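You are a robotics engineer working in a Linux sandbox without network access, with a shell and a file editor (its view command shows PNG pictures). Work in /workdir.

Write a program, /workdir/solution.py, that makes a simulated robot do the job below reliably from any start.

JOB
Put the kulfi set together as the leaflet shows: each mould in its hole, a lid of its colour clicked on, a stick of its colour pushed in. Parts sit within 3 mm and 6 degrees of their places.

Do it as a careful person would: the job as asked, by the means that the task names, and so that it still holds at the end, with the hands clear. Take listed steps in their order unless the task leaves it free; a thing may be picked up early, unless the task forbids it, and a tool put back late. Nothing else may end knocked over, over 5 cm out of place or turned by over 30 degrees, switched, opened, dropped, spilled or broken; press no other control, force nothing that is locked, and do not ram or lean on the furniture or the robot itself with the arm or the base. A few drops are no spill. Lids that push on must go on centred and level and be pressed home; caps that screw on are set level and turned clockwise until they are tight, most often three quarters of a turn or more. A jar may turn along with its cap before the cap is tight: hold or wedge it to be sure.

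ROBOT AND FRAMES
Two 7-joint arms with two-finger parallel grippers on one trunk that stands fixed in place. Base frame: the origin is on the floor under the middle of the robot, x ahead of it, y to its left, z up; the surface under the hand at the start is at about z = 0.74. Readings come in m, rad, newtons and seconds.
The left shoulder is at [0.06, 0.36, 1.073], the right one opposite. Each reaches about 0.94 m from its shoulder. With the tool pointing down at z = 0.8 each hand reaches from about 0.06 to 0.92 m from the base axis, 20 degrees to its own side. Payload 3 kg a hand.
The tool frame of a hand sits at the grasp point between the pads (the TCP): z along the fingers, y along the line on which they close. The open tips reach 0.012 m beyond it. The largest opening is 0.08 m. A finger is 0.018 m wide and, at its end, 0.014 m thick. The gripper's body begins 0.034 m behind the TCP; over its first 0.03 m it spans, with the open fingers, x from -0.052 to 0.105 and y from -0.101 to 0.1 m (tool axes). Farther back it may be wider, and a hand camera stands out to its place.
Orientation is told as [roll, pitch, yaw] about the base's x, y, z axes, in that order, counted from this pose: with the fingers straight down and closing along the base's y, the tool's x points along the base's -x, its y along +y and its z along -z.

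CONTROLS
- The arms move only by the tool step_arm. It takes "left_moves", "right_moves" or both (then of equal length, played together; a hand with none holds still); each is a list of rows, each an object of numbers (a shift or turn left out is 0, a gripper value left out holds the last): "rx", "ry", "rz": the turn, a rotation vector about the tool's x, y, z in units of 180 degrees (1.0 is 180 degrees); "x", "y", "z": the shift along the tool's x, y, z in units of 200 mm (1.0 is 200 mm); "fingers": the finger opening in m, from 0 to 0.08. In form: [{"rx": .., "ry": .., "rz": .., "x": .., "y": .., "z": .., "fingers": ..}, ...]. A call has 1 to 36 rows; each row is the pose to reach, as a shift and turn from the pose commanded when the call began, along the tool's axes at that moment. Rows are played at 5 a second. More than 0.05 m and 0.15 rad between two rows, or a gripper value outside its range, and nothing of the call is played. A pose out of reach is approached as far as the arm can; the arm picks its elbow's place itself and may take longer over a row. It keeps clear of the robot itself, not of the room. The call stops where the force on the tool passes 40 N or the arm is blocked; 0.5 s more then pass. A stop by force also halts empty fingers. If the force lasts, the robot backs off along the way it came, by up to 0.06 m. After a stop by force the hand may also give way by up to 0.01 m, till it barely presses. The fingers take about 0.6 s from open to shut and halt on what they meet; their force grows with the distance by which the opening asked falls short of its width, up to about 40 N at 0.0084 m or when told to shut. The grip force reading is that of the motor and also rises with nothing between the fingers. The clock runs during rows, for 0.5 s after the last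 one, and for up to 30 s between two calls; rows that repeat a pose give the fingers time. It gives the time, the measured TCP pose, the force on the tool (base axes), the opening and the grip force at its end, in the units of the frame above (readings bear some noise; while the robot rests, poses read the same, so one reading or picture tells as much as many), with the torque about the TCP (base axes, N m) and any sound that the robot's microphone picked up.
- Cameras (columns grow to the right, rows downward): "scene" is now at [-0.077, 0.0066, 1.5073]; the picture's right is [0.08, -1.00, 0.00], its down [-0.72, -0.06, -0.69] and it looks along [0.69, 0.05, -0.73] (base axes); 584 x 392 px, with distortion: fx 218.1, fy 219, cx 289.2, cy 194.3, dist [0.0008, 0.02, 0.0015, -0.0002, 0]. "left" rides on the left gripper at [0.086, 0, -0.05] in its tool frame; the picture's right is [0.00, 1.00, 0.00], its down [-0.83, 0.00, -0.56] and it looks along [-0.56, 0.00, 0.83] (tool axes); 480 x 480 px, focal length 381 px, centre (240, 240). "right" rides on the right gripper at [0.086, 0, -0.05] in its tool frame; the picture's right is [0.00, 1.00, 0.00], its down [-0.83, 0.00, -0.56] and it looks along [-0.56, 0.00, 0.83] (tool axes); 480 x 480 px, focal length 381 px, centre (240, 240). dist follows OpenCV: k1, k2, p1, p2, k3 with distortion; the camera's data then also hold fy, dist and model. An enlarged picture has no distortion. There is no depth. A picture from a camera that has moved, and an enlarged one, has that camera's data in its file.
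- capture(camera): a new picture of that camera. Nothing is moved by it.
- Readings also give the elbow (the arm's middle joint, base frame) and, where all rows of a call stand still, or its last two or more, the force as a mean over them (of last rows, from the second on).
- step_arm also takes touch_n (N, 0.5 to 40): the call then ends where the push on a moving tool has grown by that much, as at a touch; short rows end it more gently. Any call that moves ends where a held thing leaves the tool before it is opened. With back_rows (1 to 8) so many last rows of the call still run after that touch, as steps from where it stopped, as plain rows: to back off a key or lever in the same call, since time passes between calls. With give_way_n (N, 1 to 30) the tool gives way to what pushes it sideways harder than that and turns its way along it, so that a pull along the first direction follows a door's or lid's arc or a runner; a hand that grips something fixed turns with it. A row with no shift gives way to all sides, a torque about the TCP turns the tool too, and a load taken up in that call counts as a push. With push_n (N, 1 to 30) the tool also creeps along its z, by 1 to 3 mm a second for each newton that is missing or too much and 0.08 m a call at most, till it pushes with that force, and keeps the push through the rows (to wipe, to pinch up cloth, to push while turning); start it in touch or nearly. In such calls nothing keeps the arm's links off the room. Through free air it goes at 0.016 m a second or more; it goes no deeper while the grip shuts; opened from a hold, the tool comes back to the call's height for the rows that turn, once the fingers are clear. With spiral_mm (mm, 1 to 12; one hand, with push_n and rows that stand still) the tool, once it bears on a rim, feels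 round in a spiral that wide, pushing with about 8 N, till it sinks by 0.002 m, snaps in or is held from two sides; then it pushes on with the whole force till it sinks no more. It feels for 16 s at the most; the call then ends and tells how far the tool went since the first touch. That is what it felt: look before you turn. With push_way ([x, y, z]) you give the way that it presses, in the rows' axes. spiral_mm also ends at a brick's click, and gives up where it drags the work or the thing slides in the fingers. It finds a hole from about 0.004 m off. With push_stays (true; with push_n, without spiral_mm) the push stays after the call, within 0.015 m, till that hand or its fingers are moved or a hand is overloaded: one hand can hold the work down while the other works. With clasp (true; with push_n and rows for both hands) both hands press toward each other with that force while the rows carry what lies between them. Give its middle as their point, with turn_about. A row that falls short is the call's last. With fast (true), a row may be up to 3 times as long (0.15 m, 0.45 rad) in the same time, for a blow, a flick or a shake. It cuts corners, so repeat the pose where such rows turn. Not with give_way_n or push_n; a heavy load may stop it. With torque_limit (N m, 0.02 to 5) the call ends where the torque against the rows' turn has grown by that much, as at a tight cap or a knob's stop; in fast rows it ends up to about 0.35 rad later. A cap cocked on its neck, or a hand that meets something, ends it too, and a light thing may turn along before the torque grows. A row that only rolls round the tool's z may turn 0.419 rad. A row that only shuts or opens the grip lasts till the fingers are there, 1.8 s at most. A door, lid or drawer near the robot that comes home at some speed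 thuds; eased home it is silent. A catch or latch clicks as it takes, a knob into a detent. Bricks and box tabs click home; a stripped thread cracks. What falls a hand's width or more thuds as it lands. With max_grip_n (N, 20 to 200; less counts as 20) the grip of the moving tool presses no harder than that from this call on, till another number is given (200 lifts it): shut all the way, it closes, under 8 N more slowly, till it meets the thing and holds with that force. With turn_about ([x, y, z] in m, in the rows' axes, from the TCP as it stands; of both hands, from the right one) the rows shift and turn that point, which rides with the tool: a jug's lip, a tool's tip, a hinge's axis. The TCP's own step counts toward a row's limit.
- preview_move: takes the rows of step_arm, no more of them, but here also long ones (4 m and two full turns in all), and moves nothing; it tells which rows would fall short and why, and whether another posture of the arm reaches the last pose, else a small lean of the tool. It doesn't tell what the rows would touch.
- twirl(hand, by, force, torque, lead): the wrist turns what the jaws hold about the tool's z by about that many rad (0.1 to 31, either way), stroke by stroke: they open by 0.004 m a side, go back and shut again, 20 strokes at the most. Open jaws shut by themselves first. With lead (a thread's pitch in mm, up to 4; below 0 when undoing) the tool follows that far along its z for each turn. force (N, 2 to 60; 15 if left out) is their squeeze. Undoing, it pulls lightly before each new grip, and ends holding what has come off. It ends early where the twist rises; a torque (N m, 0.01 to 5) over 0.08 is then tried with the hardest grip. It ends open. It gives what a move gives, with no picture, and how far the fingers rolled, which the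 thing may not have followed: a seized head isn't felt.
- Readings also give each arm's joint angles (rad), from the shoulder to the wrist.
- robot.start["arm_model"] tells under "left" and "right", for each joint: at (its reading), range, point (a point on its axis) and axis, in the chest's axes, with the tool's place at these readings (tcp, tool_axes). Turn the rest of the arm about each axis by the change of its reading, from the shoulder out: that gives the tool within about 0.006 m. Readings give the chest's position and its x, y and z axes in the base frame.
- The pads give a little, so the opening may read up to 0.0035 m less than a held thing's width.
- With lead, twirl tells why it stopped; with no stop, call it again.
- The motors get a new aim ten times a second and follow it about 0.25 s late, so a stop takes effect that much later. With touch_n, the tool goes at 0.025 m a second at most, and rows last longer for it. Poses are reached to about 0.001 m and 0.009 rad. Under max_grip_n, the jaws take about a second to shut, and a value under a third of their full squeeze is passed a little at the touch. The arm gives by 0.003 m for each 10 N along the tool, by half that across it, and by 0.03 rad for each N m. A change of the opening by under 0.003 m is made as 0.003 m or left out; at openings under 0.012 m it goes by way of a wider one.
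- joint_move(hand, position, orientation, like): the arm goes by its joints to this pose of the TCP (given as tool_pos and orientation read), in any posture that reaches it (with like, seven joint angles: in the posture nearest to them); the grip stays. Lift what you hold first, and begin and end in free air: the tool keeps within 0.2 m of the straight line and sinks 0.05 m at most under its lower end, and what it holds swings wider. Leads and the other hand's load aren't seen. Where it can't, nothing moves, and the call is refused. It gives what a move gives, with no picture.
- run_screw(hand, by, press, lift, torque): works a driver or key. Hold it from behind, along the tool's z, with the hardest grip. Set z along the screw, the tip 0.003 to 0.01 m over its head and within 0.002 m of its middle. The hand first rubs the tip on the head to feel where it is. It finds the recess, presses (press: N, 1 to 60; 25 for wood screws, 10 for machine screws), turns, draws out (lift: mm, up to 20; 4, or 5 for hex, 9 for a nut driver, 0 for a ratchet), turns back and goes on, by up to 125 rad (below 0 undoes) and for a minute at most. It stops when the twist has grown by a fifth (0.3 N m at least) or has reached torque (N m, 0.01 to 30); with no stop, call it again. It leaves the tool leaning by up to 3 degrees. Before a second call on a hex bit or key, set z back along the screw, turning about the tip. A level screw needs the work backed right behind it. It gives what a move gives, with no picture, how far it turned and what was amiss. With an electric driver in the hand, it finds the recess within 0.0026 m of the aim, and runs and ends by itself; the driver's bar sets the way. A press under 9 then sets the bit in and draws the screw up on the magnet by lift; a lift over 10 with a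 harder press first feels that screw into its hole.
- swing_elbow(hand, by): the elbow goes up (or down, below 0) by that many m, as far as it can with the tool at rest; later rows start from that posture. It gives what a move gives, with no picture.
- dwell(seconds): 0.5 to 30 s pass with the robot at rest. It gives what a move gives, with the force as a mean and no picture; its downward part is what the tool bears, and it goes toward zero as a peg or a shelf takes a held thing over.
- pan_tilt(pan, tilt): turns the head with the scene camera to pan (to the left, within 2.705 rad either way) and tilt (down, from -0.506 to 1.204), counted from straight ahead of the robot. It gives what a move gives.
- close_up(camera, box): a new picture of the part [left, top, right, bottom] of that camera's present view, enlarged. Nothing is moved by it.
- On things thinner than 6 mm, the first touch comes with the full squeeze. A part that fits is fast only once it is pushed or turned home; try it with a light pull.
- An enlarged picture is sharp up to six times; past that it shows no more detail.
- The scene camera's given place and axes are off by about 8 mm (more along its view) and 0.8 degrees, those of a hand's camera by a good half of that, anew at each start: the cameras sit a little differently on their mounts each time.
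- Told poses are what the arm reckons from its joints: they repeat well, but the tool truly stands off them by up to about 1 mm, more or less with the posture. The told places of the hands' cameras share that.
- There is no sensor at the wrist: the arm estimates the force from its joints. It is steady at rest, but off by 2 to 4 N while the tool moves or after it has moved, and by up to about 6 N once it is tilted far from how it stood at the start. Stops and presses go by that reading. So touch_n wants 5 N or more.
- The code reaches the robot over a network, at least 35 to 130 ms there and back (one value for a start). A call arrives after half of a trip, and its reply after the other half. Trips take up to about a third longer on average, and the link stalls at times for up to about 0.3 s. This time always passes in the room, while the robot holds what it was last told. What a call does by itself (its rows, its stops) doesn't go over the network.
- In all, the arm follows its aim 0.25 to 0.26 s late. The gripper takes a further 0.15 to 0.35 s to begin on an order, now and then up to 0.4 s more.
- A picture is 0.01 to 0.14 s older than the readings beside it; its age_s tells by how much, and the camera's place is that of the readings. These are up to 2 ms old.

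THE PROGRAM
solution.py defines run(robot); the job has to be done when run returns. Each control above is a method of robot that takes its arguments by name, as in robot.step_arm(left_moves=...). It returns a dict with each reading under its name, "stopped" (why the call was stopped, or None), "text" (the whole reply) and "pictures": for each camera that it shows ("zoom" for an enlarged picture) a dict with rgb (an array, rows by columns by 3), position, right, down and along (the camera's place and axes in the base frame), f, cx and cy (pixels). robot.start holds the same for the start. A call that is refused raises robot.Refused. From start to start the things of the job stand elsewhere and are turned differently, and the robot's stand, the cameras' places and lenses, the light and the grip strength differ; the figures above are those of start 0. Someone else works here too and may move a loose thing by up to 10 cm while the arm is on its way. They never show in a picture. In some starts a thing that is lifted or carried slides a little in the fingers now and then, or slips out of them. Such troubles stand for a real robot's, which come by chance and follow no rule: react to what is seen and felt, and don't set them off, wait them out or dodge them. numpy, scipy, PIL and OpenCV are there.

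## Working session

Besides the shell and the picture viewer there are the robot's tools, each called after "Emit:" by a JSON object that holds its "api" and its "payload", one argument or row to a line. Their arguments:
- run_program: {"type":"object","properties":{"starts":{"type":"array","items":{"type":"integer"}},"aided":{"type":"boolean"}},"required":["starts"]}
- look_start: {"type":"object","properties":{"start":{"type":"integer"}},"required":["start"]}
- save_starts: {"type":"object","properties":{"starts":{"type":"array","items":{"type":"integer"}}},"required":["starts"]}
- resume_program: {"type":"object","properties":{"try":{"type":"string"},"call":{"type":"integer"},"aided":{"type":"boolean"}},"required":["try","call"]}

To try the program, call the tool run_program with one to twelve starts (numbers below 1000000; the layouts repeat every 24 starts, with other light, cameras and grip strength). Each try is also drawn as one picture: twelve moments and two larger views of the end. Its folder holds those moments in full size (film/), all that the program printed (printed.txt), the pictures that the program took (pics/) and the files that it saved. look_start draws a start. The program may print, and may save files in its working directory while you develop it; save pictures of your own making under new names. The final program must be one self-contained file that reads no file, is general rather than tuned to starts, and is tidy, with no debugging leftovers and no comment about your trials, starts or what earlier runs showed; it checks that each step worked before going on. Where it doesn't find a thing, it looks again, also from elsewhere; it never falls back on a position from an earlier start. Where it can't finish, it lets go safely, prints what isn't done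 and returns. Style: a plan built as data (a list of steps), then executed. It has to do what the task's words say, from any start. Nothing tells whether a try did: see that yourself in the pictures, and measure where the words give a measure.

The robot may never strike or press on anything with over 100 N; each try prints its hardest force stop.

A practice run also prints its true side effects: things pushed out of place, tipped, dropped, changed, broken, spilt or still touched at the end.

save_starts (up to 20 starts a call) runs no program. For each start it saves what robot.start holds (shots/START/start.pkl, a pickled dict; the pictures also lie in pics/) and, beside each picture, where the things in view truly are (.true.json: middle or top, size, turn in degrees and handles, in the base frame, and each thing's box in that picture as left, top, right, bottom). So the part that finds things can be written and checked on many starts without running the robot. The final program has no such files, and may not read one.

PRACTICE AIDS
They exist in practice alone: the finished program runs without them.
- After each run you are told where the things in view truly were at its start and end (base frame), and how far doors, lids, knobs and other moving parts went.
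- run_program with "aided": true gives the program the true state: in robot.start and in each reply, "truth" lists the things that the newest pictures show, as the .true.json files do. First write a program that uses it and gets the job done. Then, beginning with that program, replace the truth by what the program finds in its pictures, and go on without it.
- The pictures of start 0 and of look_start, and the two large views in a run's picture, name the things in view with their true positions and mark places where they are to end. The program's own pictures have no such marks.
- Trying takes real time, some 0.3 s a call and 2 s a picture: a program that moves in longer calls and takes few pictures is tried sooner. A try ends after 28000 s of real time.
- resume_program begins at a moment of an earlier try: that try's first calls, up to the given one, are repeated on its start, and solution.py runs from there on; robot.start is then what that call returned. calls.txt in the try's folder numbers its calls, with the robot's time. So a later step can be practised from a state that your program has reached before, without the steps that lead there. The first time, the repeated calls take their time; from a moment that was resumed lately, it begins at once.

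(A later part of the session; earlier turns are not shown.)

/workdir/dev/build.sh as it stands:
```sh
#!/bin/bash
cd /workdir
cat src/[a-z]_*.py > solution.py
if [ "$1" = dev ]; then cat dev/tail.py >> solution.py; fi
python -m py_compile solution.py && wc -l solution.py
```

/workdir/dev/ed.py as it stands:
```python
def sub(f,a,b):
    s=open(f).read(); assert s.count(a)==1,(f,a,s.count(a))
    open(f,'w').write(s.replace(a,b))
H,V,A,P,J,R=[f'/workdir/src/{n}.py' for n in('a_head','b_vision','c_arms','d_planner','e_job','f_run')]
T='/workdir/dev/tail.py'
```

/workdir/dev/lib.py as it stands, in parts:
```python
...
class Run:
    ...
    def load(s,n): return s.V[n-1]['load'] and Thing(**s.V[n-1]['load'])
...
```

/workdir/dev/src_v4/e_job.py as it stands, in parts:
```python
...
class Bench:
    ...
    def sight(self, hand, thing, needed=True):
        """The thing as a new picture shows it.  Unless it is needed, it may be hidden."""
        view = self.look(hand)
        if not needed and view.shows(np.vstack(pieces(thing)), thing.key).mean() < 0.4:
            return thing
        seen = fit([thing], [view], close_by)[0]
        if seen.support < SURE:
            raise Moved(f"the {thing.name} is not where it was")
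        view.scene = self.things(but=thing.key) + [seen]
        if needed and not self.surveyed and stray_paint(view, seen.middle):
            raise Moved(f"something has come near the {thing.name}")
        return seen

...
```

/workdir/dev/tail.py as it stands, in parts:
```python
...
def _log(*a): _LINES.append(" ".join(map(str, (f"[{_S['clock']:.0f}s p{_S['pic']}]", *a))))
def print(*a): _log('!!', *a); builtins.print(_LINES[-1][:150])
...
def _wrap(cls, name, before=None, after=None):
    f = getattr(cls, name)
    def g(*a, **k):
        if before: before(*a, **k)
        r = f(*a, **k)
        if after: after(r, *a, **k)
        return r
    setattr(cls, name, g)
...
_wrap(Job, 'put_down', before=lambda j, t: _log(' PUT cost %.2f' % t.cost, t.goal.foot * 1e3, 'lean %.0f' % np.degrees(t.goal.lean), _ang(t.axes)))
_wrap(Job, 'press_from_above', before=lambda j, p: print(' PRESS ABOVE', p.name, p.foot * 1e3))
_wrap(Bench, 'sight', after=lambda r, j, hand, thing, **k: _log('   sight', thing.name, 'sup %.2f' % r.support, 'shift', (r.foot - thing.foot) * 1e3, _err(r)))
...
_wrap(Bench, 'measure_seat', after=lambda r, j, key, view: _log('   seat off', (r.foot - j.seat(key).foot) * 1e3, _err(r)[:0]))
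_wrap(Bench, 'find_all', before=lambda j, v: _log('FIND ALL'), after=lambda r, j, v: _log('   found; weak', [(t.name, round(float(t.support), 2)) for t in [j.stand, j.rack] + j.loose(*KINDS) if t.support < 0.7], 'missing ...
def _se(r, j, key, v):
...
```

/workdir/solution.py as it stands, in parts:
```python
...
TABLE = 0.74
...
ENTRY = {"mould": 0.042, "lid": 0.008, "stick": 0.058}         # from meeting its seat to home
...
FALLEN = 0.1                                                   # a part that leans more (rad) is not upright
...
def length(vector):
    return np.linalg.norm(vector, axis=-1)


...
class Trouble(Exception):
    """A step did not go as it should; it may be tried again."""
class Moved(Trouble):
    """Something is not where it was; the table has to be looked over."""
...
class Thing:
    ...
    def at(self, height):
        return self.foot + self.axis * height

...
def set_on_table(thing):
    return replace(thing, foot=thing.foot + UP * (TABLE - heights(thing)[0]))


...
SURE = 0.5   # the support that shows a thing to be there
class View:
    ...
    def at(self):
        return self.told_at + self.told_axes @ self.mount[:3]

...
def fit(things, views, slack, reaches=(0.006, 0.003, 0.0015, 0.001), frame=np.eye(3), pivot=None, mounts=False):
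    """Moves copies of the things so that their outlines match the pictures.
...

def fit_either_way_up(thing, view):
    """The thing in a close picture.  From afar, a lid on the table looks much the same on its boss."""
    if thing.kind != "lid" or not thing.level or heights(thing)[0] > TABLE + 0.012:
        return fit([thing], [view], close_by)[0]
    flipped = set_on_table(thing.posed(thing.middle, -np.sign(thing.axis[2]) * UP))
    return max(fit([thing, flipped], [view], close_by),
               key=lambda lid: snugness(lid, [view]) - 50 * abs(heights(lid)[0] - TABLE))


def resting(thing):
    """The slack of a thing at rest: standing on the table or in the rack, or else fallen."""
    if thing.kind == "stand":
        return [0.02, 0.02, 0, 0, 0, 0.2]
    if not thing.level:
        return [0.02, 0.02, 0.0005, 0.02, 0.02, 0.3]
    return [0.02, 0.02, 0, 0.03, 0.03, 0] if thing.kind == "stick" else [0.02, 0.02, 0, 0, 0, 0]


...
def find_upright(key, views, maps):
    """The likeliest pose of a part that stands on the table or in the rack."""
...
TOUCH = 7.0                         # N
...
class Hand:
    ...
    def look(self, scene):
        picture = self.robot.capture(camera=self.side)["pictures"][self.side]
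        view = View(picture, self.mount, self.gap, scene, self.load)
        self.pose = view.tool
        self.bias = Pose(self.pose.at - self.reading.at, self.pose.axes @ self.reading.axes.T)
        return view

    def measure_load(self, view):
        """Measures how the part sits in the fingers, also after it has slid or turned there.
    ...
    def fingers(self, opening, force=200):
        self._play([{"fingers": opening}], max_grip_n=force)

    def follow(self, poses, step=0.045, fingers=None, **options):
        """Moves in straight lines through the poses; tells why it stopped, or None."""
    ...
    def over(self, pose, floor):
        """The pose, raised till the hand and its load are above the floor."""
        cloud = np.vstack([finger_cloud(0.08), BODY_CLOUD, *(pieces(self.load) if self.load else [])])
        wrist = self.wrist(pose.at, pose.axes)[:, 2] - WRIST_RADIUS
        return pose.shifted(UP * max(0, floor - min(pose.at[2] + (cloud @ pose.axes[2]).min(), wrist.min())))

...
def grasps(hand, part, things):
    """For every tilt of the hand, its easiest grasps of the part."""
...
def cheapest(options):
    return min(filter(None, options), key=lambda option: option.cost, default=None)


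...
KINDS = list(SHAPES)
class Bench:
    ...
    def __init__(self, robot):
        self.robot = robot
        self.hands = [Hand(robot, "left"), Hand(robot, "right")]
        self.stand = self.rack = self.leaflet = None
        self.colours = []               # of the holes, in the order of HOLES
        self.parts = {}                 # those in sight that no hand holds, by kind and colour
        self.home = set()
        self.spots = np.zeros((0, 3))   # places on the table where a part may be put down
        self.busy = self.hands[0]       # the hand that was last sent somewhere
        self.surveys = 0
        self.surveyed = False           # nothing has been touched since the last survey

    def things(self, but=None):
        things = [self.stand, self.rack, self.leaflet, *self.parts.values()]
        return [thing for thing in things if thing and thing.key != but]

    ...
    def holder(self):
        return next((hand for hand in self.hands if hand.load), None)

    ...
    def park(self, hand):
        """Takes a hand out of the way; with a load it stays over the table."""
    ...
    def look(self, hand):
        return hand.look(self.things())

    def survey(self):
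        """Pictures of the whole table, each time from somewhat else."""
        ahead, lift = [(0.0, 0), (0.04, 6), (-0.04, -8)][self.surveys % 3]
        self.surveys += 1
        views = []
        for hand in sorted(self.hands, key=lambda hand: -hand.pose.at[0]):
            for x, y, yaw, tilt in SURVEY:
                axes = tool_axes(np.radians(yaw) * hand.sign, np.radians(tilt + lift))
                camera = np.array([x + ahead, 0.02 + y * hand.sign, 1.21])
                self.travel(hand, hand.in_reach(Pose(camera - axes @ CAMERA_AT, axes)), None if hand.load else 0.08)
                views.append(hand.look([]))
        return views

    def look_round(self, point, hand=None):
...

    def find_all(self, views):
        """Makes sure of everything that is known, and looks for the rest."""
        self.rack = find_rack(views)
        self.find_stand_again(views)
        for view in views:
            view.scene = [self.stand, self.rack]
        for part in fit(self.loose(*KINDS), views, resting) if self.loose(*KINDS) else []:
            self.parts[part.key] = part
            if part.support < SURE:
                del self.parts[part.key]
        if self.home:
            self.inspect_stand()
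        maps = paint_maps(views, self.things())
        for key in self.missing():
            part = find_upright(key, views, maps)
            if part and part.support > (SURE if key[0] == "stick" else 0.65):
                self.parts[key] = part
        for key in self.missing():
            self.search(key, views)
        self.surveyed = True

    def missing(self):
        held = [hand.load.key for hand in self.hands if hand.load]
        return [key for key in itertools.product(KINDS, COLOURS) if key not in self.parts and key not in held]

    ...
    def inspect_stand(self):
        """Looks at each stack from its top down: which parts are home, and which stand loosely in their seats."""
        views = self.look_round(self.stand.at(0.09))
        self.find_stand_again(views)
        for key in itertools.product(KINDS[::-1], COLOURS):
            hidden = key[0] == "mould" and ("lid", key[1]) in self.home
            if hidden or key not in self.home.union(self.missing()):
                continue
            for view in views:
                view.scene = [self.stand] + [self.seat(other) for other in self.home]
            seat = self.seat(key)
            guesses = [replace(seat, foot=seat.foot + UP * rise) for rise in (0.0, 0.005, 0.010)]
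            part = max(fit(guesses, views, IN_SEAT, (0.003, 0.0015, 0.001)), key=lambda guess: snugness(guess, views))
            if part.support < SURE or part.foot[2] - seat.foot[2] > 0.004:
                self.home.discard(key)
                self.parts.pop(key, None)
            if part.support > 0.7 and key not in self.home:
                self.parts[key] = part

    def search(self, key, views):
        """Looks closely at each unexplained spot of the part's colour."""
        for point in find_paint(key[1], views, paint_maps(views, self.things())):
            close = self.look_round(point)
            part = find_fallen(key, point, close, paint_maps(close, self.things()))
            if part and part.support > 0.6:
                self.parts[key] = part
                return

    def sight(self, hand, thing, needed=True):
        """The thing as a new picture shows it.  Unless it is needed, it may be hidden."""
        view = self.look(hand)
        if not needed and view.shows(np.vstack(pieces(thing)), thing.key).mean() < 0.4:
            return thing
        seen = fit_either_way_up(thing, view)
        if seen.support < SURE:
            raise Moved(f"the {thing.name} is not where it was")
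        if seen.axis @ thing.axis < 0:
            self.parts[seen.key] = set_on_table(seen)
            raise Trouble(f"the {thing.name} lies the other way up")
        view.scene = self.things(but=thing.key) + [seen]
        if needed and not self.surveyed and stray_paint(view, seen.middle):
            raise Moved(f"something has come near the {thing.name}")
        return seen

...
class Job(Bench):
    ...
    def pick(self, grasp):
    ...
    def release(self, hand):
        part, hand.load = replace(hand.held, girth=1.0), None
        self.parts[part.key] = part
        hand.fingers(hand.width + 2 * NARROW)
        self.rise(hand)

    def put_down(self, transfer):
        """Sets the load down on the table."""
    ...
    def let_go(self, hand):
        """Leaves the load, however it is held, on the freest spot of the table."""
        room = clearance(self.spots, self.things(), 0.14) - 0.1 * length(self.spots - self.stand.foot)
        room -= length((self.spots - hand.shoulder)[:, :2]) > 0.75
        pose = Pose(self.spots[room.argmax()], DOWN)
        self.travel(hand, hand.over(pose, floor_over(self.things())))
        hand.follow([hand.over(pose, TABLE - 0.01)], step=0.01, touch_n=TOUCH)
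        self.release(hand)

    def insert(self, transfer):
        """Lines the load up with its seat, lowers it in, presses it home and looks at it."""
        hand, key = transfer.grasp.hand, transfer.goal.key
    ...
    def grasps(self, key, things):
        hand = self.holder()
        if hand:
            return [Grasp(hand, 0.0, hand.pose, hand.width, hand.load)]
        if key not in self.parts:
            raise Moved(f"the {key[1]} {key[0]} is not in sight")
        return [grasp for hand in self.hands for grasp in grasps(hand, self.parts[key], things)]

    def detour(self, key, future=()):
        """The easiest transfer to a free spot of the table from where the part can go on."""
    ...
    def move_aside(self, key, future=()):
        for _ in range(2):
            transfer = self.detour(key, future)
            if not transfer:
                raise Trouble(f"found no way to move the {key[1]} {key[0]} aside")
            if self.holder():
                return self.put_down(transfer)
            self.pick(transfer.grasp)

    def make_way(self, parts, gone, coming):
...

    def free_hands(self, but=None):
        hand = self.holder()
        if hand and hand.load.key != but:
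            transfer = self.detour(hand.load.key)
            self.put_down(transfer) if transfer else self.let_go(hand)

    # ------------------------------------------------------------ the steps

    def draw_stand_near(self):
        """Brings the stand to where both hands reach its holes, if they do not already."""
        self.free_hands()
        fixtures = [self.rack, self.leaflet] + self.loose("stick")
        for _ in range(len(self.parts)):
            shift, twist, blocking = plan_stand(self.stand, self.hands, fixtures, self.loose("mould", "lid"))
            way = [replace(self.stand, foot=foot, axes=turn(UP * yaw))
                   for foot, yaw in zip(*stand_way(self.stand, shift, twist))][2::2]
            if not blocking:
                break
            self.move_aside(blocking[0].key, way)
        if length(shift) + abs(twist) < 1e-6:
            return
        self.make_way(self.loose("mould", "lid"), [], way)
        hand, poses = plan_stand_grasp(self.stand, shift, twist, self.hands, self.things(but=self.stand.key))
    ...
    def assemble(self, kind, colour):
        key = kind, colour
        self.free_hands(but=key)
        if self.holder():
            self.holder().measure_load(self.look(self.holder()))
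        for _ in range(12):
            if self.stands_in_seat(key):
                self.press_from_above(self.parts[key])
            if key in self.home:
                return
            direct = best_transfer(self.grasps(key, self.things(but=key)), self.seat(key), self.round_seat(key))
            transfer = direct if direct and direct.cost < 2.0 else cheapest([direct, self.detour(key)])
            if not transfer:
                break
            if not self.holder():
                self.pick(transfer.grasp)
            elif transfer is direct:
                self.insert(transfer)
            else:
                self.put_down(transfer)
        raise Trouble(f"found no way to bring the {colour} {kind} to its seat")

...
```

View /workdir/dev/v.png

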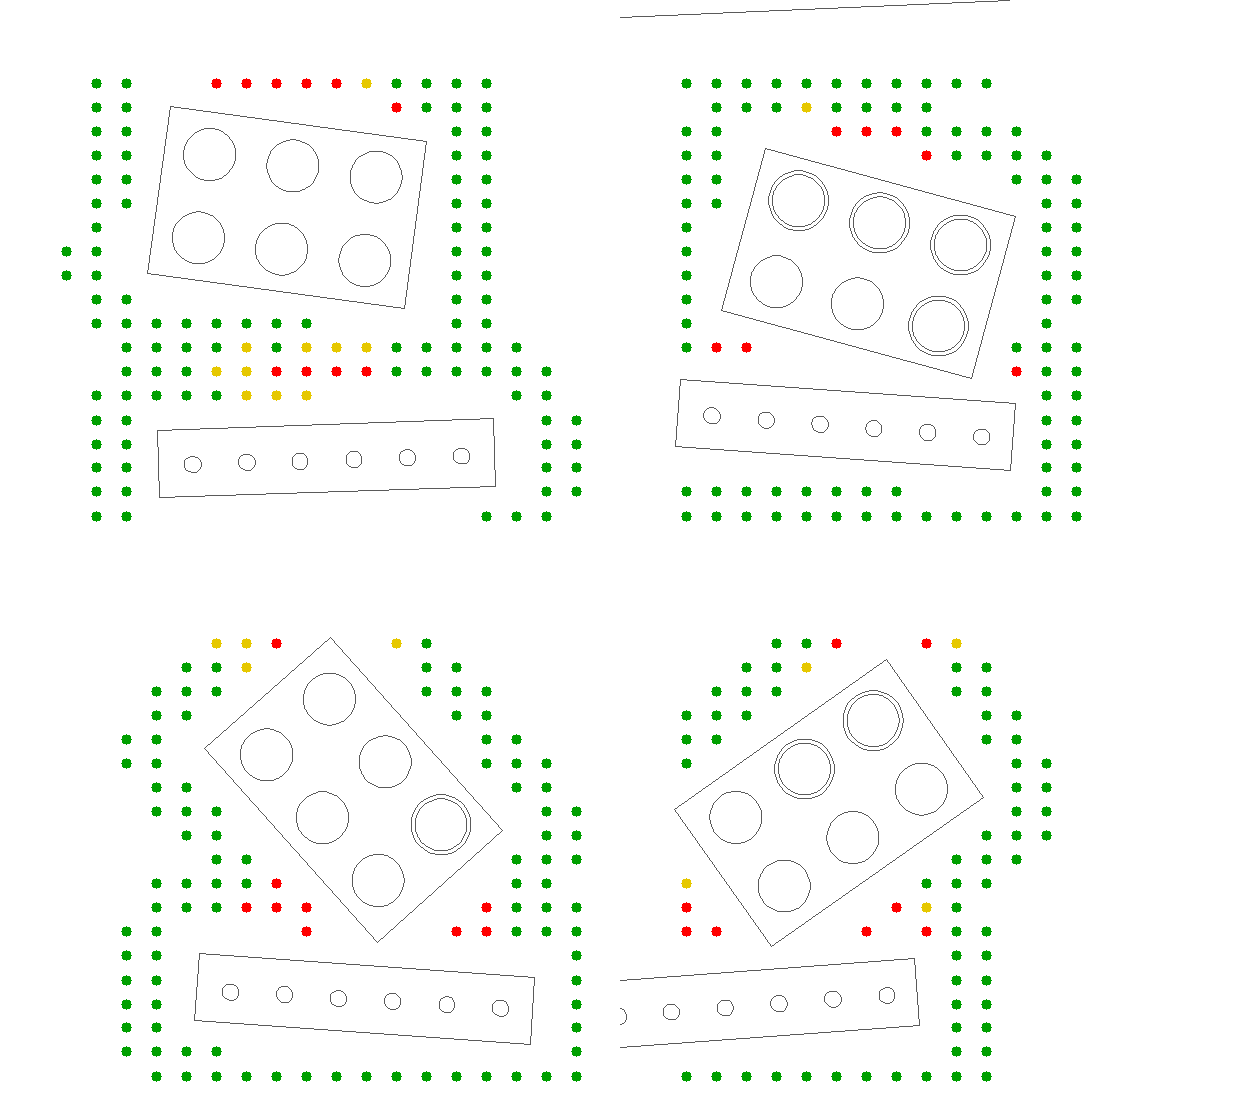

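```bash
cd /workdir; cat > dev/e1.py <<'E'
exec(open('/workdir/dev/ed.py').read())
s=open(V).read(); a=s.index('def fit_either_way_up'); b=s.index('def resting'); open(V,'w').write(s[:a]+s[b:])
sub(J,'''                    views.append(hand.look([]))
                    break
''','''                    views.append(self.look(hand))
                    break
''')
sub(J,'''        self.parts = {}
        self.find_all(far)
''','''        self.parts = {thing.key: thing for thing in things[1:] if thing.support > 0.65}
        self.find_all(far)
''')
sub(J,'''        for key in self.missing():
            part = find_upright(key, views, maps)
            if part and part.support > (SURE if key[0] == "stick" else 0.65):
''','''        for key in self.missing():
            part = key[0] != "lid" and find_upright(key, views, maps)   # from afar a lid is alike either way up
            if part and part.support > (SURE if key[0] == "stick" else 0.65):
''')
sub(J,'''            hidden = key[0] == "mould" and ("lid", key[1]) in self.home
            if hidden or key not in self.home.union(self.missing()):
                continue
            for view in views:
                view.scene = [self.stand] + [self.seat(other) for other in self.home]
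            seat = self.seat(key)
''','''            seat, lid = self.seat(key), self.parts.get(("lid", key[1]))
            hidden = key[0] == "mould" and key in self.home and (not lid or length(lid.foot - seat.at(0.08)) < 0.06)
            if hidden or key not in self.home.union(self.missing()):
                continue
            for view in views:
                view.scene = [self.stand] + [self.seat(other) for other in self.home]
''')
sub(J,'''            if part.support < SURE or part.foot[2] - seat.foot[2] > 0.004:
                self.home.discard(key)
                self.parts.pop(key, None)
            if part.support > 0.7 and key not in self.home:
''','''            rise = part.foot[2] - seat.foot[2]
            if part.support < SURE or rise > 0.004:
                self.home.discard(key)
                self.parts.pop(key, None)
            if part.support > 0.7 and rise < ENTRY[key[0]] / 2 and key not in self.home:
''')
sub(J,'''            if part and part.support > 0.6:
''','''            if part and part.support > 0.7:
''')
sub(J,'''        seen = fit_either_way_up(thing, view)
''','''        seen = fit([thing], [view], close_by)[0]
''')
sub(J,'''        if seen.axis @ thing.axis < 0:
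            self.parts[seen.key] = set_on_table(seen)
            raise Trouble(f"the {thing.name} lies the other way up")
''','')
sub(J,'''        """Leaves the load, however it is held, on the freest spot of the table."""
''','''        """Leaves the load, however it is held, on the freest spot of the table, to be found anew."""
''')
sub(J,'''        hand.follow([hand.over(pose, TABLE - 0.01)], step=0.01, touch_n=TOUCH)
        self.release(hand)
''','''        hand.follow([hand.over(pose, TABLE - 0.01)], step=0.01, touch_n=TOUCH)
        key = hand.load.key
        self.release(hand)
        raise Moved(f"the {self.parts.pop(key).name} had to be left in the open")
''')
sub(J,'''    def free_hands(self, but=None):
        hand = self.holder()
        if hand and hand.load.key != but:
            transfer = self.detour(hand.load.key)
            self.put_down(transfer) if transfer else self.let_go(hand)
''','''    def free_hands(self, but=None):
        """Puts down what is held; the part `but` is kept if it shows in the fingers."""
        hand = self.holder()
        if not hand:
            return
        self.park(hand)
        try:
            hand.measure_load(self.look(hand))
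        except Trouble:
            self.let_go(hand)
        if hand.load.key != but:
            transfer = self.detour(hand.load.key)
            self.put_down(transfer) if transfer else self.let_go(hand)

    def bring_out(self, key):
        """Gets a fallen part, for which there is no planned way, out into the open."""
        grasp = cheapest(self.grasps(key, self.things(but=key)))
        if grasp:
            if not self.holder():
                self.pick(grasp)
            self.let_go(grasp.hand)
''')
sub(J,'''        if self.holder():
            self.holder().measure_load(self.look(self.holder()))
        for _ in range(12):
''','''        for _ in range(12):
''')
sub(J,'''            if not transfer:
                break
            if not self.holder():
''','''            if not transfer:
                if (self.parts.get(key) or self.holder().held).lean > FALLEN:
                    self.bring_out(key)
                break
            if not self.holder():
''')
E
python dev/e1.py; dev/build.sh dev; cat dev/chaos.py >> solution.py
```

```text
1947 solution.py
```

```bash
cd /workdir; cat > dev/e1.py <<'E'
exec(open('/workdir/dev/ed.py').read())
sub(J,'''        self.parts = {thing.key: thing for thing in things[1:] if thing.support > 0.65}
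        self.find_all(far)
''','''        self.parts = {}
        self.find_all(far, KINDS)
''')
sub(J,'''    def find_all(self, views):
        """Makes sure of everything that is known, and looks for the rest."""
''','''    def find_all(self, views, from_afar=("mould", "stick")):
        """Makes sure of everything that is known, and looks for the rest.

        A lid that may have fallen wants a close look: from afar it is alike either way up.
        """
''')
sub(J,'''            part = key[0] != "lid" and find_upright(key, views, maps)   # from afar a lid is alike either way up
''','''            part = key[0] in from_afar and find_upright(key, views, maps)
''')
sub(T,"before=lambda j, v: _log('FIND ALL'), after=lambda r, j, v:","before=lambda j, v, *a: _log('FIND ALL'), after=lambda r, j, v, *a:")
sub(T,"_wrap(Job, 'press_from_above'","_wrap(Job, 'let_go', before=lambda j, h: print(' LET GO', h.load.name))\n_wrap(Job, 'press_from_above'")
E
python dev/e1.py; dev/build.sh dev; cat dev/chaos.py >> solution.py
```

```text
1951 solution.py
```

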